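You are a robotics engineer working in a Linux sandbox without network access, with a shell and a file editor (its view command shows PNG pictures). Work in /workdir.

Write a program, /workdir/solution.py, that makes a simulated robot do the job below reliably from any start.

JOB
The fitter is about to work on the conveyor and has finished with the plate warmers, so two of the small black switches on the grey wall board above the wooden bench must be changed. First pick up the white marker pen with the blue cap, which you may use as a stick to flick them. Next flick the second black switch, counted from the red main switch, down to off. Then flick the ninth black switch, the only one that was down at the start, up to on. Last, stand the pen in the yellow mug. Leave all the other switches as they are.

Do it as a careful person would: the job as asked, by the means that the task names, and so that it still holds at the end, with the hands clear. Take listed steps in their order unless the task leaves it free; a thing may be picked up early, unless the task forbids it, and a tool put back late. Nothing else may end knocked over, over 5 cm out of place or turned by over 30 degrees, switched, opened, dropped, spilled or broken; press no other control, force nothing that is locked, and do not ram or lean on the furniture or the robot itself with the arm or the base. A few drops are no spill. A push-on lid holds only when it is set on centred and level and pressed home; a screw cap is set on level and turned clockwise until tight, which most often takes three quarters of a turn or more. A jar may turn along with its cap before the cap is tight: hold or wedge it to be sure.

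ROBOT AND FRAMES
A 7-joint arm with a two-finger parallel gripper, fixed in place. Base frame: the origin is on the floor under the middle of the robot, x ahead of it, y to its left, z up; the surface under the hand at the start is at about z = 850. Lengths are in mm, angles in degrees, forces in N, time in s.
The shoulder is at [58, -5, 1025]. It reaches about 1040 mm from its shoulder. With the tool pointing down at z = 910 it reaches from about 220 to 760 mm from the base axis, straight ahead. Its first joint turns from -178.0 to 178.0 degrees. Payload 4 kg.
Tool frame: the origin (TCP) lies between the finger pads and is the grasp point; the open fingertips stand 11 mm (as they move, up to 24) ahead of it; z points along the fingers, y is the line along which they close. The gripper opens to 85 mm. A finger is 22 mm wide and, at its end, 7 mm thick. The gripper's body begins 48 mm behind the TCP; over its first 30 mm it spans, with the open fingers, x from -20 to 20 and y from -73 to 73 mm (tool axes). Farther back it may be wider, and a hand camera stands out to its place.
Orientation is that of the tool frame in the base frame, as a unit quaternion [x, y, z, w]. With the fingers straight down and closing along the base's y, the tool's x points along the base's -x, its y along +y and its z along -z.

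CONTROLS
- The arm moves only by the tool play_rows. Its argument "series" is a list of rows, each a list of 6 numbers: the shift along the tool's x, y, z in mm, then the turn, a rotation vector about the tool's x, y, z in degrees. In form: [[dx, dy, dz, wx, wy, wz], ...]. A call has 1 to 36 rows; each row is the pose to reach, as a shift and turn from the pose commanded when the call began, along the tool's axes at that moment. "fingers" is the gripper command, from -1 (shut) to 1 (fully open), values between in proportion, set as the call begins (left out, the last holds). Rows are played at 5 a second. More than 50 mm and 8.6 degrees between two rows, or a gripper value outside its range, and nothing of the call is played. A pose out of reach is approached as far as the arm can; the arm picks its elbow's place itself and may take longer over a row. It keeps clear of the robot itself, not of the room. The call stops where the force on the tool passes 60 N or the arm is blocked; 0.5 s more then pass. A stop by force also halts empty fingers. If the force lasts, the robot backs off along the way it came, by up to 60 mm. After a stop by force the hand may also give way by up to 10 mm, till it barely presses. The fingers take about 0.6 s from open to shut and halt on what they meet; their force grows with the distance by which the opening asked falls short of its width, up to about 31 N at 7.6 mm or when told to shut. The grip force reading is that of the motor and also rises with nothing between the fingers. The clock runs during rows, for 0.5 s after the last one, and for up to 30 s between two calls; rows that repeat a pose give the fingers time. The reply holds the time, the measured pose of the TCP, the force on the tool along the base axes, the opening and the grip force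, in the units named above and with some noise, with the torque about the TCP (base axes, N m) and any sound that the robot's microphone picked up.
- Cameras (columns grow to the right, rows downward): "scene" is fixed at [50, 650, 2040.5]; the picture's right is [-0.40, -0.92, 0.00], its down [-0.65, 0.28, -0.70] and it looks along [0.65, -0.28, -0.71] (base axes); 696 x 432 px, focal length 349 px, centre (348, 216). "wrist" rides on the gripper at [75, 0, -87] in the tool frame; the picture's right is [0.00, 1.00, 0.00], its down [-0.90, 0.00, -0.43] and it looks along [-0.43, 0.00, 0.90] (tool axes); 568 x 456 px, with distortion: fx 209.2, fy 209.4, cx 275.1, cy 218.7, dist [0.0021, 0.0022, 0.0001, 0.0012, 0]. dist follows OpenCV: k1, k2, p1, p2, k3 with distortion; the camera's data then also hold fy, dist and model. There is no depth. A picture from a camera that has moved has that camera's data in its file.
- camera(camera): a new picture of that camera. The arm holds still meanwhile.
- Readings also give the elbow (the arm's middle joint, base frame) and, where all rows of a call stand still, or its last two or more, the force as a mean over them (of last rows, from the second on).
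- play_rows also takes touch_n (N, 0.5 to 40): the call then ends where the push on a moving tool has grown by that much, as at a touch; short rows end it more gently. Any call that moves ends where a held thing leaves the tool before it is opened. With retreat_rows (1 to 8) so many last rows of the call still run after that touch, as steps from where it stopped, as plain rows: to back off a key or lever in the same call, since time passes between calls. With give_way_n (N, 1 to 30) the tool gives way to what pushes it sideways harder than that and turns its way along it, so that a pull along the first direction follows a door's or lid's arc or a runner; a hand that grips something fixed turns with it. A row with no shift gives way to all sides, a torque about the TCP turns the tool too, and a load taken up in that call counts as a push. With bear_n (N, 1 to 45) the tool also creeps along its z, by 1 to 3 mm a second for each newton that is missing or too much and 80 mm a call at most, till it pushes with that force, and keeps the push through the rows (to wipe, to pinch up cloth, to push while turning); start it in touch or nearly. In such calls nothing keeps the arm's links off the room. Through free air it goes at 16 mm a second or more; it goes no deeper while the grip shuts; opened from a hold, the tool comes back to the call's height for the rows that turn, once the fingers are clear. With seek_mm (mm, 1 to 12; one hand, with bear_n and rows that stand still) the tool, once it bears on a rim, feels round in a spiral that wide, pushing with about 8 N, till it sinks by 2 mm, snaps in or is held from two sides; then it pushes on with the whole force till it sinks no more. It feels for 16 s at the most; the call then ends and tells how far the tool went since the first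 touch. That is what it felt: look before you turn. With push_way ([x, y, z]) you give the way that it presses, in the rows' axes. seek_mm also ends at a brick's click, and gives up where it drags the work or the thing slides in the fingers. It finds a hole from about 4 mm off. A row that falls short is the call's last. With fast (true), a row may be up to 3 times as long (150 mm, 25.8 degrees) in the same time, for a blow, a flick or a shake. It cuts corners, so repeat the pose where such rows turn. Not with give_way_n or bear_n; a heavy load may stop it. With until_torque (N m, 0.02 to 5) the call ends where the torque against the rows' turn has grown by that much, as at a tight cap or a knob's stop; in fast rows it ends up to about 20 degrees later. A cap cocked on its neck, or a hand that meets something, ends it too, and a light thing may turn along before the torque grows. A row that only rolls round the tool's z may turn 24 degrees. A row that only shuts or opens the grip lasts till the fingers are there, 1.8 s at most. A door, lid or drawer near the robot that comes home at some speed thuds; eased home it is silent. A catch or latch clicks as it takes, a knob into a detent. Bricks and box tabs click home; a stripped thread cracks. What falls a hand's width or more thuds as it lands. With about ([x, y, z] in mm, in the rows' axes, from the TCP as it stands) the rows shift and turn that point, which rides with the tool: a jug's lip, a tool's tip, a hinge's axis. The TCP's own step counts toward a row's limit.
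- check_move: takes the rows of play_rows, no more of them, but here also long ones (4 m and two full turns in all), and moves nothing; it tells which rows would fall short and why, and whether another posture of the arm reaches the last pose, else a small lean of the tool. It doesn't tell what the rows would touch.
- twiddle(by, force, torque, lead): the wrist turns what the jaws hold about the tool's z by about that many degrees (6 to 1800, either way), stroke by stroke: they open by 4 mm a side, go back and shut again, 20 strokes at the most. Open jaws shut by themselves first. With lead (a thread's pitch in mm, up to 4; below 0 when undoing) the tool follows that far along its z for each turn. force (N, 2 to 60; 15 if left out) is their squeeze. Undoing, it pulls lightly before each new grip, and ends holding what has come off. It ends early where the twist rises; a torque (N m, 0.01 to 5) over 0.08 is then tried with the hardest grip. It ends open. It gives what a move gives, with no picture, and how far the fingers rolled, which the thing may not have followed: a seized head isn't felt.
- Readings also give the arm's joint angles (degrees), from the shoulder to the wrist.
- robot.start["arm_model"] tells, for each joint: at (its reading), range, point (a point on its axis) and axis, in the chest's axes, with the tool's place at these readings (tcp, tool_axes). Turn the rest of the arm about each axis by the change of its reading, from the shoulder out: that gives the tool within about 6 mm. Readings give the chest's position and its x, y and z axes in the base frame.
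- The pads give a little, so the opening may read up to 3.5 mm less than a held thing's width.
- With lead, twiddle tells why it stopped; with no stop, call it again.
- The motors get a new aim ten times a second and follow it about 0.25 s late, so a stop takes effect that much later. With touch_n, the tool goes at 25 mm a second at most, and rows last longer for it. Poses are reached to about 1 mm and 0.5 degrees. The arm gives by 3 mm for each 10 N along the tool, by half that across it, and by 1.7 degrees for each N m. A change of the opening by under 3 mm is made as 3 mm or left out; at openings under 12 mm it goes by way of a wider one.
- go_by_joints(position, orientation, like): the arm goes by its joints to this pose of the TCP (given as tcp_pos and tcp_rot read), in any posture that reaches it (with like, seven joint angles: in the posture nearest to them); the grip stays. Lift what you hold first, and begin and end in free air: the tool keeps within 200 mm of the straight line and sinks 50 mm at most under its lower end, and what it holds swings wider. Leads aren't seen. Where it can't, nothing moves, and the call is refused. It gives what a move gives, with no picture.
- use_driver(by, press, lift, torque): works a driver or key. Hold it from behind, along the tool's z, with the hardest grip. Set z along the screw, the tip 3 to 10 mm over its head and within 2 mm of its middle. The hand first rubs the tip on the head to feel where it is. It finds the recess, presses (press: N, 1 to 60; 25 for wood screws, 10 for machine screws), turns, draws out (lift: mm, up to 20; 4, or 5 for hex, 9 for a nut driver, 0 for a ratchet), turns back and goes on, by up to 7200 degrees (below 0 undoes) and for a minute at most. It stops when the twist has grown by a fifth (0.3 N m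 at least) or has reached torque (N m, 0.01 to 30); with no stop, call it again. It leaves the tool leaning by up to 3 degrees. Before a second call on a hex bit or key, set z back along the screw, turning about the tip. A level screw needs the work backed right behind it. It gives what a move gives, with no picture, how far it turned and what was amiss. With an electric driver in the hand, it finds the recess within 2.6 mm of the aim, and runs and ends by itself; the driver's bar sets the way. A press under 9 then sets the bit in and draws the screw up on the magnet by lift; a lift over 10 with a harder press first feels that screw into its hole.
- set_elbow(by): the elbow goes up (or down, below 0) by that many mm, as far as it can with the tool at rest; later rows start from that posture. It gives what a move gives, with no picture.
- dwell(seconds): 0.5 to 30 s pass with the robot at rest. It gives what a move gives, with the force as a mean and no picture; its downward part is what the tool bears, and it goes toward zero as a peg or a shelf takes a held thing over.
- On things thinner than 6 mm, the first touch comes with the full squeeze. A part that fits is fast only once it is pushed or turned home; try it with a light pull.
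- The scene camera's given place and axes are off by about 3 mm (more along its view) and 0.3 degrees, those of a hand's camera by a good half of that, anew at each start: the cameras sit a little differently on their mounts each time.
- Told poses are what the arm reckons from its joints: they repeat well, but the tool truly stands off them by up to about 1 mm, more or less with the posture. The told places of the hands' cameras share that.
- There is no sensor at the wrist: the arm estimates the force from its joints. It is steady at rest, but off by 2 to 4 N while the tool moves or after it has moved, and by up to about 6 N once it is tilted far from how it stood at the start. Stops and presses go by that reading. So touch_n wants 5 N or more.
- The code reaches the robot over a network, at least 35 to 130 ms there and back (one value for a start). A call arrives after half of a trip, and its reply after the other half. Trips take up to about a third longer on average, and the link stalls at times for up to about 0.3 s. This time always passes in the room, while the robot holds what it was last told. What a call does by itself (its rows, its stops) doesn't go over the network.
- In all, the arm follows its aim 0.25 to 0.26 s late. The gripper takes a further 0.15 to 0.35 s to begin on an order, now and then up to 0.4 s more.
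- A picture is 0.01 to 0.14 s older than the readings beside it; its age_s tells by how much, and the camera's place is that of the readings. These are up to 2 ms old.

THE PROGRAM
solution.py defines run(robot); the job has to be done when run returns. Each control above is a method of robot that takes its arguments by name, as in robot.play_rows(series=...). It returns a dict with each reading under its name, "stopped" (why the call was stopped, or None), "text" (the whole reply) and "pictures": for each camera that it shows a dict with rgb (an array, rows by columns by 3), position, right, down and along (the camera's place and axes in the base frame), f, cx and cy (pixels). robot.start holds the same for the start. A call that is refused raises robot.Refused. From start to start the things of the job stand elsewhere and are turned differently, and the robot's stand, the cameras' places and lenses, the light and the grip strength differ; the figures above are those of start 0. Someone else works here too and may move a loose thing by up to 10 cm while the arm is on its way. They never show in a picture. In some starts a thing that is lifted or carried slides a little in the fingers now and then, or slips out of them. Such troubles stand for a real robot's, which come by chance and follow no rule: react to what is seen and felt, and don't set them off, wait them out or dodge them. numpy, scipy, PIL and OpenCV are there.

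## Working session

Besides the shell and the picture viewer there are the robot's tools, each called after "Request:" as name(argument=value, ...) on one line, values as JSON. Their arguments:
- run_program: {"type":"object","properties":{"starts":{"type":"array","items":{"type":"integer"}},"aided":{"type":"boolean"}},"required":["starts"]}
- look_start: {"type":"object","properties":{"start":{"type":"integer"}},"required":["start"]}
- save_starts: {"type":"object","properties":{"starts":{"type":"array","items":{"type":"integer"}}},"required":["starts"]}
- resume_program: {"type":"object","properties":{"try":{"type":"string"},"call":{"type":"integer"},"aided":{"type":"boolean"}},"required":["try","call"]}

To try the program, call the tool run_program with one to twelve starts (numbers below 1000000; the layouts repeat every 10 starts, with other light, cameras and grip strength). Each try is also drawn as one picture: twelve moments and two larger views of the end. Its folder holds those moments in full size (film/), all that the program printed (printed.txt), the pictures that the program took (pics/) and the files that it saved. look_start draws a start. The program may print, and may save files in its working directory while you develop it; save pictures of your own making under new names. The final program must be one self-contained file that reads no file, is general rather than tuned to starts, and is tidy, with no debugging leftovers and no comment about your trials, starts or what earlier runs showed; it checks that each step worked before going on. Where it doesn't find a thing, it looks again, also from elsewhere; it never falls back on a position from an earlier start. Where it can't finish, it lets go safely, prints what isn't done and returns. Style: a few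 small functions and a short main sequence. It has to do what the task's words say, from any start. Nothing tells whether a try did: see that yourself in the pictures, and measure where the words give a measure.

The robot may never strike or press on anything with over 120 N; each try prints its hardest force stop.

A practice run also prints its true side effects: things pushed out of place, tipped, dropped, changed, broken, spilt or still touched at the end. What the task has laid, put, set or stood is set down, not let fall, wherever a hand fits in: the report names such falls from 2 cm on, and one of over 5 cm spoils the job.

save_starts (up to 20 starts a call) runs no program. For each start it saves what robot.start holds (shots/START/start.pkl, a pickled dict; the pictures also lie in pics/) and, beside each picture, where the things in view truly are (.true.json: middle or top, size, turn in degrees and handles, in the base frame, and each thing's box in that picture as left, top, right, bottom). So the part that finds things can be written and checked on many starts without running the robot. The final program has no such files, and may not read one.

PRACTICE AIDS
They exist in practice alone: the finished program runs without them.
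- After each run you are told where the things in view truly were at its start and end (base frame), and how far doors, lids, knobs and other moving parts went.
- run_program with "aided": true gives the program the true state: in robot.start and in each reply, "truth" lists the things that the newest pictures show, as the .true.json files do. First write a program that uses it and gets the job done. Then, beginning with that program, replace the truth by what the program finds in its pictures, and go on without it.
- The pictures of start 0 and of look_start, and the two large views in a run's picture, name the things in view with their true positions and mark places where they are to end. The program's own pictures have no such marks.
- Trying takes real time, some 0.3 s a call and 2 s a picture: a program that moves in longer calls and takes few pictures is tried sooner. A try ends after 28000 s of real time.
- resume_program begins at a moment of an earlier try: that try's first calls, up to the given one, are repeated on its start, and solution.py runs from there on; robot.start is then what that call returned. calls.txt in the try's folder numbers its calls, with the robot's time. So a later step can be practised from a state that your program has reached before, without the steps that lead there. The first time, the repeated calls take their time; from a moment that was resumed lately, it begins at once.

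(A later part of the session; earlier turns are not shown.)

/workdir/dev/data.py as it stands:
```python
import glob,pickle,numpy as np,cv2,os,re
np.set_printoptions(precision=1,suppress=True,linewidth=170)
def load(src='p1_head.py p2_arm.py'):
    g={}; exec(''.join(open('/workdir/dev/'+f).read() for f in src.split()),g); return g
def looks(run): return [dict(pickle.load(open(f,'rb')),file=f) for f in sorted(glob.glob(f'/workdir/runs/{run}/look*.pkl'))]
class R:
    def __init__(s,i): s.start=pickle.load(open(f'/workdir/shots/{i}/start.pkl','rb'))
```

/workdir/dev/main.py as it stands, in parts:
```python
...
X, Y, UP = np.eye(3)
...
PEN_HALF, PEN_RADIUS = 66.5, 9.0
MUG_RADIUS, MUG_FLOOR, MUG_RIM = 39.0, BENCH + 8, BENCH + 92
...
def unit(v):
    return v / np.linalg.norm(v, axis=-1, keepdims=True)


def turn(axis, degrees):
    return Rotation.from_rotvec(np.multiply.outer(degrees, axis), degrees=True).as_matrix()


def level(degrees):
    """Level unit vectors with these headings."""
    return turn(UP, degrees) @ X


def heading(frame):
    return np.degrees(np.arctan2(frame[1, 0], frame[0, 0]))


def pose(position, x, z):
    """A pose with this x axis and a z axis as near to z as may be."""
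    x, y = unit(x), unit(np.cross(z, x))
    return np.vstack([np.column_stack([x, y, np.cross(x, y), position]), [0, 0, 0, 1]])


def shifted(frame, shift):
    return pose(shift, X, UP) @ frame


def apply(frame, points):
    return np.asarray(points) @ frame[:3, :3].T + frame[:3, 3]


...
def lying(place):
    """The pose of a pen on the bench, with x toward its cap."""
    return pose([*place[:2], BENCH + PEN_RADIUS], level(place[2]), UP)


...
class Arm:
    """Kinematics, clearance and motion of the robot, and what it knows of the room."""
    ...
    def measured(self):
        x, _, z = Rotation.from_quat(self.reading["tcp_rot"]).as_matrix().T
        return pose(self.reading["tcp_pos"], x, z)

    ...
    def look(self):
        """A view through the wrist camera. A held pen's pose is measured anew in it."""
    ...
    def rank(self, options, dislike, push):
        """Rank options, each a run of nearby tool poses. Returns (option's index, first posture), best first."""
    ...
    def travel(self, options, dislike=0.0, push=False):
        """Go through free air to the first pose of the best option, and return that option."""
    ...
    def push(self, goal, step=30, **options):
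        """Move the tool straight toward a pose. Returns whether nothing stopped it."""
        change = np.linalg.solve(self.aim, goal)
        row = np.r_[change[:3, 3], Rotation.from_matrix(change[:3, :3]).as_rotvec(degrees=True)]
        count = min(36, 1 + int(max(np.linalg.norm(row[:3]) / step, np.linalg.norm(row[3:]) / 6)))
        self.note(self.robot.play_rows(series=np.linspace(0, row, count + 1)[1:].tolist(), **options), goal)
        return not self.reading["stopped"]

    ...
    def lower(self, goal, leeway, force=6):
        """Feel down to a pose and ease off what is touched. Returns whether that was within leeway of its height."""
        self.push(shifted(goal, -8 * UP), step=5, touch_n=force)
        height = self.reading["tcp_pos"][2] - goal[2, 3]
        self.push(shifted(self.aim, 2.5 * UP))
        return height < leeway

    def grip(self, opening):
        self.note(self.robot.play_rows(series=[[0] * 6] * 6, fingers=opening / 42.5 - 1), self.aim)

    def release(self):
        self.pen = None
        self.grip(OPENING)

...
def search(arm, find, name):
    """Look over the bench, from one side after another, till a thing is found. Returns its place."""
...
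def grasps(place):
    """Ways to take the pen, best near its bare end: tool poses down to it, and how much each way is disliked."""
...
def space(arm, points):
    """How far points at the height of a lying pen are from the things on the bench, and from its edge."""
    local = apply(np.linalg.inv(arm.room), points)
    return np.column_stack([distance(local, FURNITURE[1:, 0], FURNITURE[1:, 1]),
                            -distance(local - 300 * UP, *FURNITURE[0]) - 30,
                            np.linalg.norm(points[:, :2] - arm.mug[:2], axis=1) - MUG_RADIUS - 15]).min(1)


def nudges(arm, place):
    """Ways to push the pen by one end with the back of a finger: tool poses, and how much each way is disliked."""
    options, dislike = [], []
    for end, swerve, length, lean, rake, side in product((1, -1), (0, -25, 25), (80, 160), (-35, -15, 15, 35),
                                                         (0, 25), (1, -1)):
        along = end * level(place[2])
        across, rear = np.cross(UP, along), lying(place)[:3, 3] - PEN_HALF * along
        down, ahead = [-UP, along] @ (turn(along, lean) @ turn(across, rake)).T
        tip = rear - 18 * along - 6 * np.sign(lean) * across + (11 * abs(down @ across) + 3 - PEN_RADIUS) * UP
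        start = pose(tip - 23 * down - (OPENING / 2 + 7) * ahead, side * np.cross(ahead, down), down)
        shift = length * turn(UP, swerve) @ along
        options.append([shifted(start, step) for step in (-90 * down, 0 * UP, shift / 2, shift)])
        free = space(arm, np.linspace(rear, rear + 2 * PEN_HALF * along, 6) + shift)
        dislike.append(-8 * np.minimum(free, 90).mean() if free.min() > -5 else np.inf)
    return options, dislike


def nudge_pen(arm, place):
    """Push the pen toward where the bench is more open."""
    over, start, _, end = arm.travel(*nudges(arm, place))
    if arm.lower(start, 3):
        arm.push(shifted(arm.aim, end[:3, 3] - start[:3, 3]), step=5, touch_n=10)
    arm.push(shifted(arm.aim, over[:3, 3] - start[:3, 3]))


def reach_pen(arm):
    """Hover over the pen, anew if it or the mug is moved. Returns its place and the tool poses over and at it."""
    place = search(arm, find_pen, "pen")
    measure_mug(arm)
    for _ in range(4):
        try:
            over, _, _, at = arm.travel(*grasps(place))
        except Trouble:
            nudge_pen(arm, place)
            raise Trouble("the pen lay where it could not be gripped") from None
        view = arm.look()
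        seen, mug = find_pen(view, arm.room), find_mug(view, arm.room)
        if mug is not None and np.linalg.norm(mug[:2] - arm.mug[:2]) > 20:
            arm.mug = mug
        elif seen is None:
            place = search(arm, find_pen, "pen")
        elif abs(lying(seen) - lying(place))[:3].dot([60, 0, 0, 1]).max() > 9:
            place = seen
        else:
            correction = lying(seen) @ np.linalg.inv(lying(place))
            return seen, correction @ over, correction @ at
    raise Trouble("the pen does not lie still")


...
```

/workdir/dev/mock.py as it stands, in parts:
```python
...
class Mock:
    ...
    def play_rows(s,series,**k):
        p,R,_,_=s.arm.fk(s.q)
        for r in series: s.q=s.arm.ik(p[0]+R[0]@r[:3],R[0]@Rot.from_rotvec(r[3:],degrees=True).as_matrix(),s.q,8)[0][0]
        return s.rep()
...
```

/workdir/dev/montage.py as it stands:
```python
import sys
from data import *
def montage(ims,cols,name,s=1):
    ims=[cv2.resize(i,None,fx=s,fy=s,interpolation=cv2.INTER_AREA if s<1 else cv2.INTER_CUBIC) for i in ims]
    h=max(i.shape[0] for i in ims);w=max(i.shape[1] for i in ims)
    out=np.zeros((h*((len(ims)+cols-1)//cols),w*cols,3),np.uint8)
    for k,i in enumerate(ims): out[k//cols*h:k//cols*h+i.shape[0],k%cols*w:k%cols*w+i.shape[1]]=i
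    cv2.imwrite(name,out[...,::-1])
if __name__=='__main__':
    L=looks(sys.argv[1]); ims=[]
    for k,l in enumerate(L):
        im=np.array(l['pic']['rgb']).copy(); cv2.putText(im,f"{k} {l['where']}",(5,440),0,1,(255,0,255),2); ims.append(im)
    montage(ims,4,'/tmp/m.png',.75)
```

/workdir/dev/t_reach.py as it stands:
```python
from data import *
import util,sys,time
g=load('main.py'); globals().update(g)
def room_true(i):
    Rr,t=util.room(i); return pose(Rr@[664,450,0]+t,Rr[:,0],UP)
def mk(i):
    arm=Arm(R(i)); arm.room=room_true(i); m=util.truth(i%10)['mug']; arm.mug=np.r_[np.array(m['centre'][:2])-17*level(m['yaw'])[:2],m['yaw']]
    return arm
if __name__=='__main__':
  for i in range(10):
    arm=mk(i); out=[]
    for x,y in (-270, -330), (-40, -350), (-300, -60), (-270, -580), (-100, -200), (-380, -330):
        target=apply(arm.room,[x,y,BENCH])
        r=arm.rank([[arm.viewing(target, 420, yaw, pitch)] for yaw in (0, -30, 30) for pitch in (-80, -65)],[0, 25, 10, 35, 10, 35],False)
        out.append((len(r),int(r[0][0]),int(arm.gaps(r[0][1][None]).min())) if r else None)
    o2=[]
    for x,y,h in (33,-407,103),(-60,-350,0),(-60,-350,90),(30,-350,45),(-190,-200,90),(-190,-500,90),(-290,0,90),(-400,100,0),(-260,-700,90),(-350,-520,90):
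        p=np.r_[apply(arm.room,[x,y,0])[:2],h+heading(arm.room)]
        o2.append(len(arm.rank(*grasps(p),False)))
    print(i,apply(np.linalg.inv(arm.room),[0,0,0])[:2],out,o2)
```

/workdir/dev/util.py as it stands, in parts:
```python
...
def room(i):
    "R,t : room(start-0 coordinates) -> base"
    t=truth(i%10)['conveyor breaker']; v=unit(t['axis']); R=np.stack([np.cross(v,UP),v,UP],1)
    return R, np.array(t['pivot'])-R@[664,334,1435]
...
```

```bash
cd /workdir/dev && cp main.py old/main_e_nudge.py && python - <<'EOF'
s = open('main.py').read()
i, j = s.index('def nudges('), s.index('def reach_pen(')
s = s[:i] + '''def rollings(arm, place):
    """Ways to roll the pen sideways under the fingertips: tool poses, and how much each way is disliked."""
    options, dislike, pen = [], [], lying(place)
    for out, offset, lean, rake, side in product((pen[:3, 1], -pen[:3, 1]), (-45, -15, 37), (12, 25, 40),
                                                 (0, -25, 25), (1, -1)):
        face, _, normal = (turn(np.cross(UP, out), lean) @ pose(np.zeros(3), out, UP)[:3, :3]).T
        down = turn(face, rake) @ -normal
        at = pose(apply(pen, offset * X) + PEN_RADIUS * normal - 24 * down, side * face, down)
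        options.append([shifted(at, shift) for shift in (-80 * down, 0 * UP, 50 * out)])
        dislike.append(2 * lean + abs(rake) - 20 * space(arm, [pen[:3, 3] + 30 * out])[0])
    return options, dislike


def roll_pen(arm, place):
    """Roll the pen toward where the bench is more open."""
    over, at, end = arm.travel(*rollings(arm, place))
    arm.grip(0)
    arm.push(shifted(at, 8 * at[:3, 2]), step=5, touch_n=10)
    arm.push(shifted(arm.aim, end[:3, 3] - at[:3, 3]))
    arm.push(shifted(arm.aim, over[:3, 3] - at[:3, 3]))


''' + s[j:]
s = s.replace('nudge_pen(arm, place)', 'roll_pen(arm, place)')
s = s.replace('np.linalg.norm(points[:, :2] - arm.mug[:2], axis=1) - MUG_RADIUS - 15', 'np.linalg.norm((points - arm.mug)[:, :2], axis=1) - MUG_RADIUS - 15')
open('main.py', 'w').write(s)
EOF
cat > mk_resume.py <<'EOF'
"""usage: mk_resume.py start run lookindex experiment.py"""
import sys, pickle, base64, numpy as np
from data import looks
st = pickle.load(open(f'/workdir/shots/{sys.argv[1]}/start.pkl', 'rb'))
L = looks(sys.argv[2])[int(sys.argv[3])]
small = {k: st[k] for k in ('arm_model', 'chest position', 'tcp_pos', 'tcp_rot', 'joint angles')}
small['pictures'] = {'wrist': {'position': st['pictures']['wrist']['position'], 'rgb': np.full((4, 4, 3), 100, np.uint8)}}
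blob = base64.b64encode(pickle.dumps((small, {k: L[k] for k in ('room', 'mug', 'white')}))).decode()
open('/workdir/solution.py', 'w').write(open('main.py').read() + open('wrap.py').read() + f'''
import base64
def rebuild(robot):
    small, L = pickle.loads(base64.b64decode("{blob}"))
    class P:
        start = small
        def __getattr__(s, n): return getattr(robot, n)
    arm = Arm(P())
    arm.room, arm.mug, arm.white = L['room'], L['mug'], L['white']
    arm.reading = robot.play_rows(series=[[0] * 6]); arm.aim = arm.measured()
    return arm
''' + open(sys.argv[4]).read())
EOF
cat > e3.py <<'EOF'
def run(robot):
    arm = rebuild(robot)
    for k in range(6):
        arm.release()
        place = search(arm, find_pen, "pen")
        ok = len(arm.rank(*grasps(place), False))
        print('pen', apply(np.linalg.inv(arm.room), place * [1, 1, 0])[:2].round(), round(place[2] - heading(arm.room)), 'grasps', ok)
        if ok: break
        over, at, end = arm.travel(*rollings(arm, place))
        arm.grip(0); arm.look()
        arm.push(shifted(at, 8 * at[:3, 2]), step=5, touch_n=10)
        print(' down', (at[:3, 2] @ arm.room[:3, :3]).round(2), 'past', ((arm.measured()[:3, 3] - at[:3, 3]) @ at[:3, 2]).round(1), arm.reading['contact_force'])
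        arm.look()
        arm.push(shifted(arm.aim, end[:3, 3] - at[:3, 3])); arm.look()
        arm.push(shifted(arm.aim, over[:3, 3] - at[:3, 3]))
EOF
python mk_resume.py 2016 021_start2016 8 e3.py; python - <<'EOF'
from t_reach import *
for i,(x,y,h) in [(6,(-184,-669,-90)),(6,(-174,-540,90)),(9,(33,-407,103)),(0,(76,-340,90)),(3,(76,-340,90)),(2,(-274,-50,90)),(3,(-80,-400,0)),(3,(-363,-550,90)),(3,(-285,-700,90))]:
    arm=mk(i); p=np.r_[apply(arm.room,[x,y,0])[:2],h+heading(arm.room)]
    o,d=rollings(arm,p); r=arm.rank(o,d,False)
    print(i,x,y,h,[((o[j][2][:3,3]-o[j][1][:3,3])@arm.room[:3,:3],list(product((1,-1),(-45,-15,37),(12,25,40),(0,-25,25),(1,-1)))[j]) for j,_ in r[:1]])
EOF
```

```text
6 -184 -669 -90 [(array([-50.,   0.,   0.]), (-1, -45, 25, 0, 1))]
6 -174 -540 90 [(array([-50.,   0.,   0.]), (1, 37, 25, 0, -1))]
9 33 -407 103 []
0 76 -340 90 [(array([-50.,   0.,   0.]), (1, -45, 25, 25, 1))]
3 76 -340 90 [(array([-50.,   0.,   0.]), (1, -45, 25, 25, 1))]
2 -274 -50 90 [(array([-50.,   0.,   0.]), (1, 37, 40, 25, 1))]
3 -80 -400 0 [(array([ 0., 50.,  0.]), (1, -45, 25, -25, 1))]
3 -363 -550 90 [(array([50.,  0.,  0.]), (-1, 37, 12, 0, 1))]
3 -285 -700 90 [(array([50.,  0.,  0.]), (-1, 37, 12, -25, -1))]
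```

Request:
resume_program(try="021_start2016", call=43)

```text
start 2016: the program ran to its end; ended at 249 s after 103 calls; force stops 0; side effects: none; picture: runs/023_start2016/film.png
truly, at the start (base frame, mm): marker pen middle [515.0, -67.0, 859.0], turned 78.0 degrees; conveyor breaker middle [750.0, 284.0, 1443.0], turned to 60.0 degrees (shut 0.0, open 60.0); warmers breaker middle [750.0, -122.0, 1427.0], turned to -0.0 degrees (shut 0.0, open 60.0); mug middle [382.0, 234.0, 896.0], turned 127.0 degrees; standpipe middle [530.0, 295.0, 985.0], turned 0.0 degrees; cold tap middle [699.0, 185.0, 936.0], turned -90.0 degrees; test pump lever middle [680.0, -223.0, 1160.0], turned to -0.0 degrees (shut 0.0, open 30.0); standpipe middle [530.0, 370.0, 985.0], turned 0.0 degrees; water pump pliers middle [360.0, -149.0, 858.0], turned 85.0 degrees; hot tap middle [699.0, 295.0, 936.0], turned -90.0 degrees; cutlery breaker middle [750.0, 52.0, 1443.0], turned to 60.0 degrees (shut 0.0, open 60.0); glasswashers breaker middle [750.0, 110.0, 1443.0], turned to 60.0 degrees (shut 0.0, open 60.0); lift breaker middle [750.0, -6.0, 1443.0], turned to 60.0 degrees (shut 0.0, open 60.0); extractor breaker middle [750.0, 168.0, 1443.0], turned to 60.0 degrees (shut 0.0, open 60.0); potwash breaker middle [750.0, -64.0, 1443.0], turned to 60.0 degrees (shut 0.0, open 60.0); standpipe middle [530.0, 445.0, 985.0], turned 0.0 degrees
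truly, at the end (base frame, mm): marker pen middle [571.0, -269.0, 861.0], turned -92.0 degrees; conveyor breaker middle [750.0, 284.0, 1443.0], turned to 60.0 degrees (shut 0.0, open 60.0); warmers breaker middle [750.0, -122.0, 1427.0], turned to -0.0 degrees (shut 0.0, open 60.0); mug middle [382.0, 234.0, 896.0], turned 127.0 degrees; test pump bleed switch middle [589.0, -320.0, 900.0], turned to -0.0 degrees (shut 0.0, open 90.0); water pump pliers middle [360.0, -149.0, 858.0], turned 85.0 degrees; tape measure middle [370.0, -400.0, 883.0], turned -60.0 degrees; test pump lever middle [680.0, -223.0, 1160.0], turned to -0.0 degrees (shut 0.0, open 30.0)
truly, parts that move: conveyor breaker turns from 0 (shut) to 60 (open) degrees: 60 at the start, 60 to 60 on the way, 60 at the end; warmers breaker turns from 0 (shut) to 60 (open) degrees: -0 at the start, -0 to -0 on the way, -0 at the end; test pump lever turns from 0 (shut) to 30 (open) degrees: -0 at the start, -0 to -0 on the way, -0 at the end; cutlery breaker turns from 0 (shut) to 60 (open) degrees: 60 at the start, 60 to 60 on the way, 60 at the end; glasswashers breaker turns from 0 (shut) to 60 (open) degrees: 60 at the start, 60 to 60 on the way, 60 at the end; lift breaker turns from 0 (shut) to 60 (open) degrees: 60 at the start, 60 to 60 on the way, 60 at the end; extractor breaker turns from 0 (shut) to 60 (open) degrees: 60 at the start, 60 to 60 on the way, 60 at the end; potwash breaker turns from 0 (shut) to 60 (open) degrees: 60 at the start, 60 to 60 on the way, 60 at the end
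pen [-186. -671.] 271 grasps 0
 down [ 0.42  0.   -0.91] past 1.1 [-1.1, 0.5, 1.7]
pen [-185. -671.] 270 grasps 0
 down [ 0.42 -0.   -0.91] past 0.4 [0.5, -0.6, 1.3]
pen [-186. -671.] 270 grasps 0
 down [ 0.42 -0.   -0.91] past 0.5 [-1.7, 0.8, 2.0]
pen [-186. -671.] 270 grasps 0
 down [ 0.42 -0.   -0.91] past 1.4 [-1.4, 0.7, 1.7]
pen [-185. -672.] 270 grasps 0
 down [ 0.42 -0.   -0.91] past 0.9 [-1.2, 0.3, 0.5]
pen [-185. -671.] 269 grasps 0
 down [ 0.42 -0.   -0.91] past 1.6 [-1.9, 1.0, 10.7]
```

```bash
cd /workdir/dev && cat > e3.py <<'EOF'
def run(robot):
    arm = rebuild(robot)
    for mode, dist, step in ('side', 20, 5), ('axial', 60, 5), ('side', 50, 10), ('side', 50, 10), ('diag', 80, 5), ('end', 0, 0):
        arm.release()
        place = search(arm, find_pen, "pen")
        ok = len(arm.rank(*grasps(place), False))
        print('pen', apply(np.linalg.inv(arm.room), place * [1, 1, 0])[:2].round(), round(place[2] - heading(arm.room)), 'grasps', ok)
        if mode == 'end': break
        over, at, end = arm.travel(*rollings(arm, place))
        arm.grip(0)
        arm.push(shifted(at, 8 * at[:3, 2]), step=5, touch_n=10)
        arm.push(arm.aim, bear_n=12)
        print(' ', mode, (at[:3, 2] @ arm.room[:3, :3]).round(2), 'past', ((arm.measured()[:3, 3] - at[:3, 3]) @ at[:3, 2]).round(1), arm.reading['contact_force'])
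        arm.aim = arm.measured()
        d = {'side': unit(end[:3, 3] - at[:3, 3]), 'axial': arm.room[:3, 1], 'diag': unit(arm.room[:3, 1] - .4 * arm.room[:3, 0])}[mode]
        arm.push(shifted(arm.aim, dist * d), step=step, bear_n=12)
        print('  to', ((arm.measured()[:3, 3] - at[:3, 3]) @ arm.room[:3, :3]).round(1), arm.reading['contact_force'], arm.reading['stopped']); arm.look()
        arm.aim = arm.measured()
        arm.push(shifted(arm.aim, over[:3, 3] - at[:3, 3]))
EOF
python mk_resume.py 2016 021_start2016 8 e3.py
```

```text
(no output)
```

Request:
resume_program(try="021_start2016", call=43)

```text
start 2016: the program ran to its end; ended at 260 s after 95 calls; force stops 0; side effects: none; picture: runs/024_start2016/film.png
truly, at the start (base frame, mm): marker pen middle [515.0, -67.0, 859.0], turned 78.0 degrees; conveyor breaker middle [750.0, 284.0, 1443.0], turned to 60.0 degrees (shut 0.0, open 60.0); warmers breaker middle [750.0, -122.0, 1427.0], turned to -0.0 degrees (shut 0.0, open 60.0); mug middle [382.0, 234.0, 896.0], turned 127.0 degrees; standpipe middle [530.0, 295.0, 985.0], turned 0.0 degrees; cold tap middle [699.0, 185.0, 936.0], turned -90.0 degrees; test pump lever middle [680.0, -223.0, 1160.0], turned to -0.0 degrees (shut 0.0, open 30.0); standpipe middle [530.0, 370.0, 985.0], turned 0.0 degrees; water pump pliers middle [360.0, -149.0, 858.0], turned 85.0 degrees; hot tap middle [699.0, 295.0, 936.0], turned -90.0 degrees; cutlery breaker middle [750.0, 52.0, 1443.0], turned to 60.0 degrees (shut 0.0, open 60.0); glasswashers breaker middle [750.0, 110.0, 1443.0], turned to 60.0 degrees (shut 0.0, open 60.0); lift breaker middle [750.0, -6.0, 1443.0], turned to 60.0 degrees (shut 0.0, open 60.0); extractor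 breaker middle [750.0, 168.0, 1443.0], turned to 60.0 degrees (shut 0.0, open 60.0); potwash breaker middle [750.0, -64.0, 1443.0], turned to 60.0 degrees (shut 0.0, open 60.0); standpipe middle [530.0, 445.0, 985.0], turned 0.0 degrees
truly, at the end (base frame, mm): marker pen middle [565.0, -226.0, 859.0], turned -94.0 degrees; conveyor breaker middle [750.0, 284.0, 1443.0], turned to 60.0 degrees (shut 0.0, open 60.0); warmers breaker middle [750.0, -122.0, 1427.0], turned to -0.0 degrees (shut 0.0, open 60.0); mug middle [382.0, 234.0, 896.0], turned 127.0 degrees; standpipe middle [530.0, 295.0, 985.0], turned 0.0 degrees; water pump pliers middle [360.0, -149.0, 858.0], turned 85.0 degrees; standpipe middle [530.0, 370.0, 985.0], turned 0.0 degrees; test pump lever middle [680.0, -223.0, 1160.0], turned to -0.0 degrees (shut 0.0, open 30.0); cold tap middle [699.0, 185.0, 936.0], turned -90.0 degrees; standpipe middle [530.0, 445.0, 985.0], turned 0.0 degrees
truly, parts that move: conveyor breaker turns from 0 (shut) to 60 (open) degrees: 60 at the start, 60 to 60 on the way, 60 at the end; warmers breaker turns from 0 (shut) to 60 (open) degrees: -0 at the start, -0 to -0 on the way, -0 at the end; test pump lever turns from 0 (shut) to 30 (open) degrees: -0 at the start, -0 to -0 on the way, -0 at the end; cutlery breaker turns from 0 (shut) to 60 (open) degrees: 60 at the start, 60 to 60 on the way, 60 at the end; glasswashers breaker turns from 0 (shut) to 60 (open) degrees: 60 at the start, 60 to 60 on the way, 60 at the end; lift breaker turns from 0 (shut) to 60 (open) degrees: 60 at the start, 60 to 60 on the way, 60 at the end; extractor breaker turns from 0 (shut) to 60 (open) degrees: 60 at the start, 60 to 60 on the way, 60 at the end; potwash breaker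 turns from 0 (shut) to 60 (open) degrees: 60 at the start, 60 to 60 on the way, 60 at the end
pen [-186. -671.] 271 grasps 0
  side [ 0.42  0.   -0.91] past 2.1 [-3.3, 1.5, 7.8]
  to [-9.5 -0.2 -3.3] [-0.9, 1.2, 10.2] None
pen [-192. -671.] 270 grasps 0
  axial [ 0.21 -0.   -0.98] past -0.1 [-1.5, 0.8, 7.7]
  to [ 2.3 55.6 -1.2] [-2.1, -5.1, 9.9] None
pen [-187. -633.] 269 grasps 0
  side [ 0.42 -0.01 -0.91] past 1.0 [-3.2, -0.2, 8.2]
  to [-37.1   0.4 -12.8] [6.5, 1.2, 9.2] None
pen [-200. -632.] 267 grasps 0
  side [ 0.21 -0.01 -0.98] past -0.2 [-1.3, 1.1, 6.9]
  to [-46.6   2.7 -15.3] [1.2, -0.5, -0.1] None
pen [-200. -632.] 266 grasps 0
  diag [ 0.21 -0.01 -0.98] past 0.0 [-3.0, 1.3, 7.7]
  to [-20.3  67.1 -15.4] [2.3, -9.0, 14.3] None
pen [-199. -628.] 266 grasps 0
```

```bash
cd /workdir/dev && cp main.py old/main_f_roll.py && cp old/main_e_nudge.py main.py && cat > e3.py <<'EOF'
def run(robot):
    arm = rebuild(robot)
    for swerve, length in (45, 100), (45, 80), (0, 0):
        arm.release()
        place = search(arm, find_pen, "pen")
        ok = len(arm.rank(*grasps(place), False))
        print('pen', apply(np.linalg.inv(arm.room), place * [1, 1, 0])[:2].round(), round(place[2] - heading(arm.room)), 'grasps', ok)
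        if not length: break
        o, d = nudges(arm, place)
        along = level(place[2]); along = along * np.sign(-along @ arm.room[:3, 1])
        shift = length * turn(UP, -swerve) @ along
        o = [[a, b, shifted(b, shift / 2), shifted(b, shift)] for a, b, c, e in o if np.linalg.norm(e[:3, 3] - b[:3, 3] - 80 * along) < 1]
        over, start, _, end = arm.travel(o)
        print(' down', (start[:3, 2] @ arm.room[:3, :3]).round(2), 'shift', (shift @ arm.room[:3, :3]).round())
        arm.look()
        if arm.lower(start, 3):
            arm.look(); a = arm.aim
            for k in 1, 2, 3:
                arm.push(shifted(a, shift * k / 3), step=5, touch_n=10); arm.look()
        arm.push(shifted(arm.aim, over[:3, 3] - start[:3, 3]))
EOF
python mk_resume.py 2016 021_start2016 8 e3.py
```

```text
(no output)
```

Request:
resume_program(try="021_start2016", call=43)

```text
start 2016: the program ran to its end; ended at 147 s after 49 calls; force stops 0; side effects: none; picture: runs/025_start2016/film.png
truly, at the start (base frame, mm): marker pen middle [515.0, -67.0, 859.0], turned 78.0 degrees; conveyor breaker middle [750.0, 284.0, 1443.0], turned to 60.0 degrees (shut 0.0, open 60.0); warmers breaker middle [750.0, -122.0, 1427.0], turned to -0.0 degrees (shut 0.0, open 60.0); mug middle [382.0, 234.0, 896.0], turned 127.0 degrees; standpipe middle [530.0, 295.0, 985.0], turned 0.0 degrees; cold tap middle [699.0, 185.0, 936.0], turned -90.0 degrees; test pump lever middle [680.0, -223.0, 1160.0], turned to -0.0 degrees (shut 0.0, open 30.0); standpipe middle [530.0, 370.0, 985.0], turned 0.0 degrees; water pump pliers middle [360.0, -149.0, 858.0], turned 85.0 degrees; hot tap middle [699.0, 295.0, 936.0], turned -90.0 degrees; cutlery breaker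 middle [750.0, 52.0, 1443.0], turned to 60.0 degrees (shut 0.0, open 60.0); glasswashers breaker middle [750.0, 110.0, 1443.0], turned to 60.0 degrees (shut 0.0, open 60.0); lift breaker middle [750.0, -6.0, 1443.0], turned to 60.0 degrees (shut 0.0, open 60.0); extractor breaker middle [750.0, 168.0, 1443.0], turned to 60.0 degrees (shut 0.0, open 60.0); potwash breaker middle [750.0, -64.0, 1443.0], turned to 60.0 degrees (shut 0.0, open 60.0); standpipe middle [530.0, 445.0, 985.0], turned 0.0 degrees
truly, at the end (base frame, mm): marker pen middle [580.0, -269.0, 861.0], turned -90.0 degrees; conveyor breaker middle [750.0, 284.0, 1443.0], turned to 60.0 degrees (shut 0.0, open 60.0); warmers breaker middle [750.0, -122.0, 1427.0], turned to -0.0 degrees (shut 0.0, open 60.0); mug middle [382.0, 234.0, 896.0], turned 127.0 degrees; standpipe middle [530.0, 295.0, 985.0], turned 0.0 degrees; water pump pliers middle [360.0, -149.0, 858.0], turned 85.0 degrees; standpipe middle [530.0, 370.0, 985.0], turned 0.0 degrees; test pump lever middle [680.0, -223.0, 1160.0], turned to -0.0 degrees (shut 0.0, open 30.0); cold tap middle [699.0, 185.0, 936.0], turned -90.0 degrees; standpipe middle [530.0, 445.0, 985.0], turned 0.0 degrees
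truly, parts that move: conveyor breaker turns from 0 (shut) to 60 (open) degrees: 60 at the start, 60 to 60 on the way, 60 at the end; warmers breaker turns from 0 (shut) to 60 (open) degrees: -0 at the start, -0 to -0 on the way, -0 at the end; test pump lever turns from 0 (shut) to 30 (open) degrees: -0 at the start, -0 to -0 on the way, -0 at the end; cutlery breaker turns from 0 (shut) to 60 (open) degrees: 60 at the start, 60 to 60 on the way, 60 at the end; glasswashers breaker turns from 0 (shut) to 60 (open) degrees: 60 at the start, 60 to 60 on the way, 60 at the end; lift breaker turns from 0 (shut) to 60 (open) degrees: 60 at the start, 60 to 60 on the way, 60 at the end; extractor breaker turns from 0 (shut) to 60 (open) degrees: 60 at the start, 60 to 60 on the way, 60 at the end; potwash breaker turns from 0 (shut) to 60 (open) degrees: 60 at the start, 60 to 60 on the way, 60 at the end
pen [-186. -671.] 271 grasps 0
 down [ 0.23  0.43 -0.88] shift [-70. -72.   0.]
 lower -4.4 True
pen [-185. -671.] 270 grasps 0
 down [ 0.52  0.42 -0.74] shift [-57. -57.   0.]
 lower -4.1 True
pen [-186. -671.] 271 grasps 0
```

```bash
cd /workdir/dev && sed -i 's/        arm.look()\n        if arm.lower/XX/; s/arm.look(); a = arm.aim/arm.push(shifted(arm.aim, 22 * along), step=5, touch_n=10); arm.look(); a = arm.aim/' e3.py && python mk_resume.py 2016 021_start2016 8 e3.py
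```

```text
(no output)
```

Request:
resume_program(try="021_start2016", call=43)

```text
start 2016: the program ran to its end; ended at 174 s after 67 calls; force stops 0; side effects: none; picture: runs/026_start2016/film.png
truly, at the start (base frame, mm): marker pen middle [515.0, -67.0, 859.0], turned 78.0 degrees; conveyor breaker middle [750.0, 284.0, 1443.0], turned to 60.0 degrees (shut 0.0, open 60.0); warmers breaker middle [750.0, -122.0, 1427.0], turned to -0.0 degrees (shut 0.0, open 60.0); mug middle [382.0, 234.0, 896.0], turned 127.0 degrees; standpipe middle [530.0, 295.0, 985.0], turned 0.0 degrees; cold tap middle [699.0, 185.0, 936.0], turned -90.0 degrees; test pump lever middle [680.0, -223.0, 1160.0], turned to -0.0 degrees (shut 0.0, open 30.0); standpipe middle [530.0, 370.0, 985.0], turned 0.0 degrees; water pump pliers middle [360.0, -149.0, 858.0], turned 85.0 degrees; hot tap middle [699.0, 295.0, 936.0], turned -90.0 degrees; cutlery breaker middle [750.0, 52.0, 1443.0], turned to 60.0 degrees (shut 0.0, open 60.0); glasswashers breaker middle [750.0, 110.0, 1443.0], turned to 60.0 degrees (shut 0.0, open 60.0); lift breaker middle [750.0, -6.0, 1443.0], turned to 60.0 degrees (shut 0.0, open 60.0); extractor breaker middle [750.0, 168.0, 1443.0], turned to 60.0 degrees (shut 0.0, open 60.0); potwash breaker middle [750.0, -64.0, 1443.0], turned to 60.0 degrees (shut 0.0, open 60.0); standpipe middle [530.0, 445.0, 985.0], turned 0.0 degrees
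truly, at the end (base frame, mm): marker pen middle [584.0, -286.0, 861.0], turned -94.0 degrees; conveyor breaker middle [750.0, 284.0, 1443.0], turned to 60.0 degrees (shut 0.0, open 60.0); warmers breaker middle [750.0, -122.0, 1427.0], turned to -0.0 degrees (shut 0.0, open 60.0); mug middle [382.0, 234.0, 896.0], turned 127.0 degrees; water pump pliers middle [360.0, -149.0, 858.0], turned 85.0 degrees; test pump lever middle [680.0, -223.0, 1160.0], turned to -0.0 degrees (shut 0.0, open 30.0); test pump bleed switch middle [589.0, -320.0, 900.0], turned to -0.0 degrees (shut 0.0, open 90.0); tape measure middle [370.0, -400.0, 883.0], turned -60.0 degrees
truly, parts that move: conveyor breaker turns from 0 (shut) to 60 (open) degrees: 60 at the start, 60 to 60 on the way, 60 at the end; warmers breaker turns from 0 (shut) to 60 (open) degrees: -0 at the start, -0 to -0 on the way, -0 at the end; test pump lever turns from 0 (shut) to 30 (open) degrees: -0 at the start, -0 to -0 on the way, -0 at the end; cutlery breaker turns from 0 (shut) to 60 (open) degrees: 60 at the start, 60 to 60 on the way, 60 at the end; glasswashers breaker turns from 0 (shut) to 60 (open) degrees: 60 at the start, 60 to 60 on the way, 60 at the end; lift breaker turns from 0 (shut) to 60 (open) degrees: 60 at the start, 60 to 60 on the way, 60 at the end; extractor breaker turns from 0 (shut) to 60 (open) degrees: 60 at the start, 60 to 60 on the way, 60 at the end; potwash breaker turns from 0 (shut) to 60 (open) degrees: 60 at the start, 60 to 60 on the way, 60 at the end
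pen [-186. -671.] 271 grasps 0
 down [ 0.23  0.42 -0.88] shift [-70. -71.   0.]
 lower -4.2 True
pen [-183. -682.] 269 grasps 0
 down [ 0.53  0.41 -0.74] shift [-58. -55.   0.]
 lower -3.9 True
pen [-181. -687.] 268 grasps 0
```

```bash
cd /workdir/dev && python - <<'EOF'
from montage import *
L=looks('026_start2016'); ims=[]
for k,l in enumerate(L[2:6]+L[8:12]):
    im=np.array(l['pic']['rgb'])[60:380,60:500].copy(); cv2.putText(im,f"{k}",(5,300),0,1,(255,0,255),2); ims.append(im)
montage(ims,4,'/tmp/m.png',.8)
EOF
```

```text
(no output)
```

View /tmp/m.png

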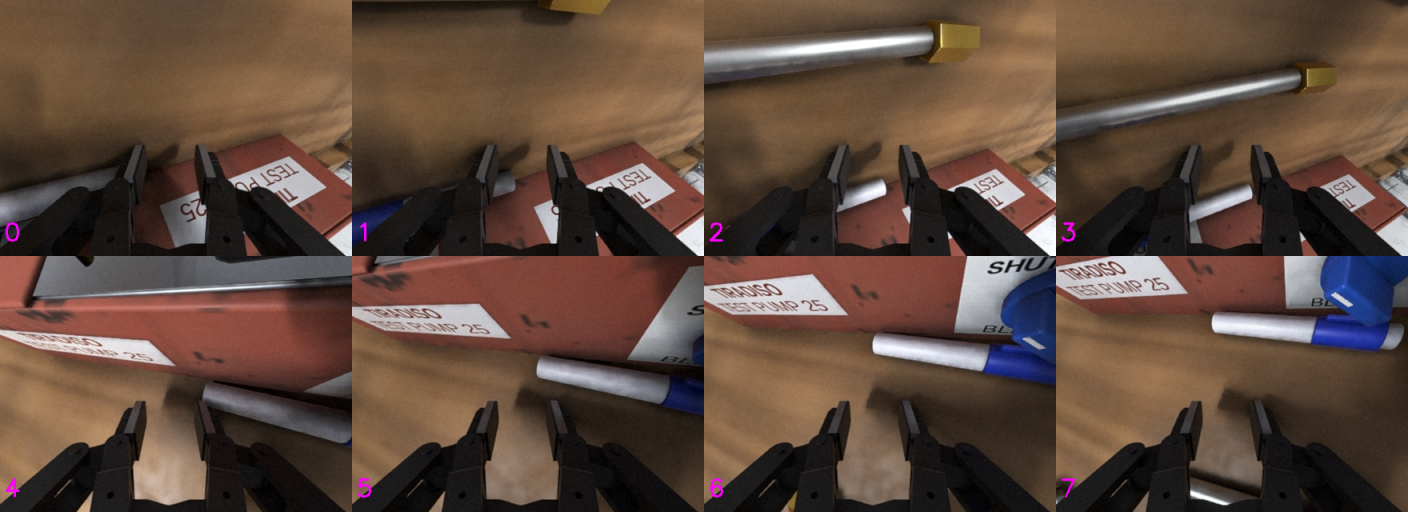

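```bash
cd /workdir/dev; ls -la . old; wc -l main.py old/main_d.py; diff old/main_d.py main.py
```

```text
.:
total 186168
drwxr-xr-x 3 agent agent      4096 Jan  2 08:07 .
drwxr-xr-x 7 agent agent      4096 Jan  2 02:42 ..
-rw-r--r-- 1 agent agent       280 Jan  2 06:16 a.txt
-rw-r--r-- 1 agent agent       280 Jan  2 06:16 b.txt
-rw-r--r-- 1 agent agent       450 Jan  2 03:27 data.py
-rw-r--r-- 1 agent agent       483 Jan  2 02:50 e1.py
-rw-r--r-- 1 agent agent      2039 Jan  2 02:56 e2.py
-rw-r--r-- 1 agent agent      1164 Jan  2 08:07 e3.py
-rw-r--r-- 1 agent agent     19256 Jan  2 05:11 exp_head.py
-rw-r--r-- 1 agent agent 189091413 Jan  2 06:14 held.pkl
-rw-r--r-- 1 agent agent      1375 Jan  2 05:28 held2.py
-rw-r--r-- 1 agent agent      3091 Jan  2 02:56 lib0.py
-rw-r--r-- 1 agent agent      3778 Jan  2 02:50 lib1.py
-rw-r--r-- 1 agent agent   1229367 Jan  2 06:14 m3.png
-rw-r--r-- 1 agent agent     42642 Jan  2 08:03 main.py
-rw-r--r-- 1 agent agent      1474 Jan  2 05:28 mk_held.py
-rw-r--r-- 1 agent agent      1045 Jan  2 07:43 mk_resume.py
-rw-r--r-- 1 agent agent      2028 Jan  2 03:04 mock.py
-rw-r--r-- 1 agent agent       683 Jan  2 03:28 montage.py
drwxr-xr-x 2 agent agent      4096 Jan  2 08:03 old
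-rw-r--r-- 1 agent agent      1017 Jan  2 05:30 overlay.py
-rw-r--r-- 1 agent agent      4568 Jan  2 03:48 p1_head.py
-rw-r--r-- 1 agent agent      8970 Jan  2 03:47 p2_arm.py
-rw-r--r-- 1 agent agent     10179 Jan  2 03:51 p3_see.py
-rw-r--r-- 1 agent agent      6381 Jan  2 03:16 p4_job.py
-rw-r--r-- 1 agent agent      1926 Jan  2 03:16 stub.py
-rw-r--r-- 1 agent agent       707 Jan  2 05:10 t.py
-rw-r--r-- 1 agent agent      1055 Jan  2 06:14 t2.py
-rw-r--r-- 1 agent agent      1817 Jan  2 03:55 t_all.py
-rw-r--r-- 1 agent agent       981 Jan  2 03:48 t_board.py
-rw-r--r-- 1 agent agent      1250 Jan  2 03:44 t_col.py
-rw-r--r-- 1 agent agent      1105 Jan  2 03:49 t_dims.py
-rw-r--r-- 1 agent agent       737 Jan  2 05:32 t_feas.py
-rw-r--r-- 1 agent agent      1256 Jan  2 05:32 t_feas2.py
-rw-r--r-- 1 agent agent       669 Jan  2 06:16 t_feas3.py
-rw-r--r-- 1 agent agent      1101 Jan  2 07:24 t_feas4.py
-rw-r--r-- 1 agent agent       685 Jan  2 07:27 t_feas5.py
-rw-r--r-- 1 agent agent      1096 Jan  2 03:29 t_flip.py
-rw-r--r-- 1 agent agent       871 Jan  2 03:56 t_h.py
-rw-r--r-- 1 agent agent       792 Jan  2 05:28 t_held.py
-rw-r--r-- 1 agent agent       639 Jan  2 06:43 t_inmug.py
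-rw-r--r-- 1 agent agent      1067 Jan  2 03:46 t_maps.py
-rw-r--r-- 1 agent agent      1464 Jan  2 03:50 t_mug.py
-rw-r--r-- 1 agent agent       718 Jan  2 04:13 t_mug2.py
-rw-r--r-- 1 agent agent       626 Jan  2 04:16 t_mug3.py
-rw-r--r-- 1 agent agent       683 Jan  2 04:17 t_mug4.py
-rw-r--r-- 1 agent agent       282 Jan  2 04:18 t_mug5.py
-rw-r--r-- 1 agent agent      1260 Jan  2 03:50 t_pen.py
-rw-r--r-- 1 agent agent      1115 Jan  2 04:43 t_reach.py
-rw-r--r-- 1 agent agent      1248 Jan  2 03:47 t_room.py
-rw-r--r-- 1 agent agent      1003 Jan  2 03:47 t_room2.py
-rw-r--r-- 1 agent agent      1345 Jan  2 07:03 t_sw.py
-rw-r--r-- 1 agent agent       928 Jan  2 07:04 t_sw2.py
-rw-r--r-- 1 agent agent      1211 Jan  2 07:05 t_sw3.py
-rw-r--r-- 1 agent agent       310 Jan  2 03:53 t_white.py
-rw-r--r-- 1 agent agent      1950 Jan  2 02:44 util.py
-rw-r--r-- 1 agent agent      2667 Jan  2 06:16 wrap.py

old:
total 296
drwxr-xr-x 2 agent agent  4096 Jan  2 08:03 .
drwxr-xr-x 3 agent agent  4096 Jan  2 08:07 ..
-rw-r--r-- 1 agent agent 38137 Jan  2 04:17 main_a.py
-rw-r--r-- 1 agent agent 39743 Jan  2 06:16 main_b.py
-rw-r--r-- 1 agent agent 39985 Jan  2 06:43 main_c.py
-rw-r--r-- 1 agent agent 40779 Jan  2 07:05 main_d.py
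-rw-r--r-- 1 agent agent 42642 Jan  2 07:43 main_e_nudge.py
-rw-r--r-- 1 agent agent 42338 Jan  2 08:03 main_f_roll.py
-rw-r--r-- 1 agent agent  4568 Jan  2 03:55 p1_head.py
-rw-r--r-- 1 agent agent  8970 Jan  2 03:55 p2_arm.py
-rw-r--r-- 1 agent agent 10179 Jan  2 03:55 p3_see.py
-rw-r--r-- 1 agent agent  6381 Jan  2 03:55 p4_job.py
  861 main.py
  826 old/main_d.py
 1687 total
630a631,663
> def space(arm, points):
>     """How far points at the height of a lying pen are from the things on the bench, and from its edge."""
>     local = apply(np.linalg.inv(arm.room), points)
>     return np.column_stack([distance(local, FURNITURE[1:, 0], FURNITURE[1:, 1]),
>                             -distance(local - 300 * UP, *FURNITURE[0]) - 30,
>                             np.linalg.norm(points[:, :2] - arm.mug[:2], axis=1) - MUG_RADIUS - 15]).min(1)
> 
> 
> def nudges(arm, place):
>     """Ways to push the pen by one end with the back of a finger: tool poses, and how much each way is disliked."""
>     options, dislike = [], []
>     for end, swerve, length, lean, rake, side in product((1, -1), (0, -25, 25), (80, 160), (-35, -15, 15, 35),
>                                                          (0, 25), (1, -1)):
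>         along = end * level(place[2])
>         across, rear = np.cross(UP, along), lying(place)[:3, 3] - PEN_HALF * along
>         down, ahead = [-UP, along] @ (turn(along, lean) @ turn(across, rake)).T
>         tip = rear - 18 * along - 6 * np.sign(lean) * across + (11 * abs(down @ across) + 3 - PEN_RADIUS) * UP
>         start = pose(tip - 23 * down - (OPENING / 2 + 7) * ahead, side * np.cross(ahead, down), down)
>         shift = length * turn(UP, swerve) @ along
>         options.append([shifted(start, step) for step in (-90 * down, 0 * UP, shift / 2, shift)])
>         free = space(arm, np.linspace(rear, rear + 2 * PEN_HALF * along, 6) + shift)
>         dislike.append(-8 * np.minimum(free, 90).mean() if free.min() > -5 else np.inf)
>     return options, dislike
> 
> 
> def nudge_pen(arm, place):
>     """Push the pen toward where the bench is more open."""
>     over, start, _, end = arm.travel(*nudges(arm, place))
>     if arm.lower(start, 3):
>         arm.push(shifted(arm.aim, end[:3, 3] - start[:3, 3]), step=5, touch_n=10)
>     arm.push(shifted(arm.aim, over[:3, 3] - start[:3, 3]))
> 
> 
636c669,673
<         over, _, _, at = arm.travel(*grasps(place))
---
>         try:
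>             over, _, _, at = arm.travel(*grasps(place))
>         except Trouble:
>             nudge_pen(arm, place)
>             raise Trouble("the pen lay where it could not be gripped") from None
686,689c723,724
<     spots = grid(range(-340, -200, 30), range(-480, -100, 30), BENCH + PEN_RADIUS)
<     space = np.minimum(distance(spots, FURNITURE[1:, 0], FURNITURE[1:, 1]).min(1),
<                        np.linalg.norm(apply(arm.room, spots)[:, :2] - arm.mug[:2], axis=1) - 2 * MUG_RADIUS)
<     middle, trail = apply(arm.room, spots[space.argmax()]), 90 if arm.pen[2, 0] > -0.15 else -20
---
>     spots = apply(arm.room, grid(range(-340, -200, 30), range(-480, -100, 30), BENCH + PEN_RADIUS))
>     middle, trail = spots[space(arm, spots).argmax()], 90 if arm.pen[2, 0] > -0.15 else -20
```

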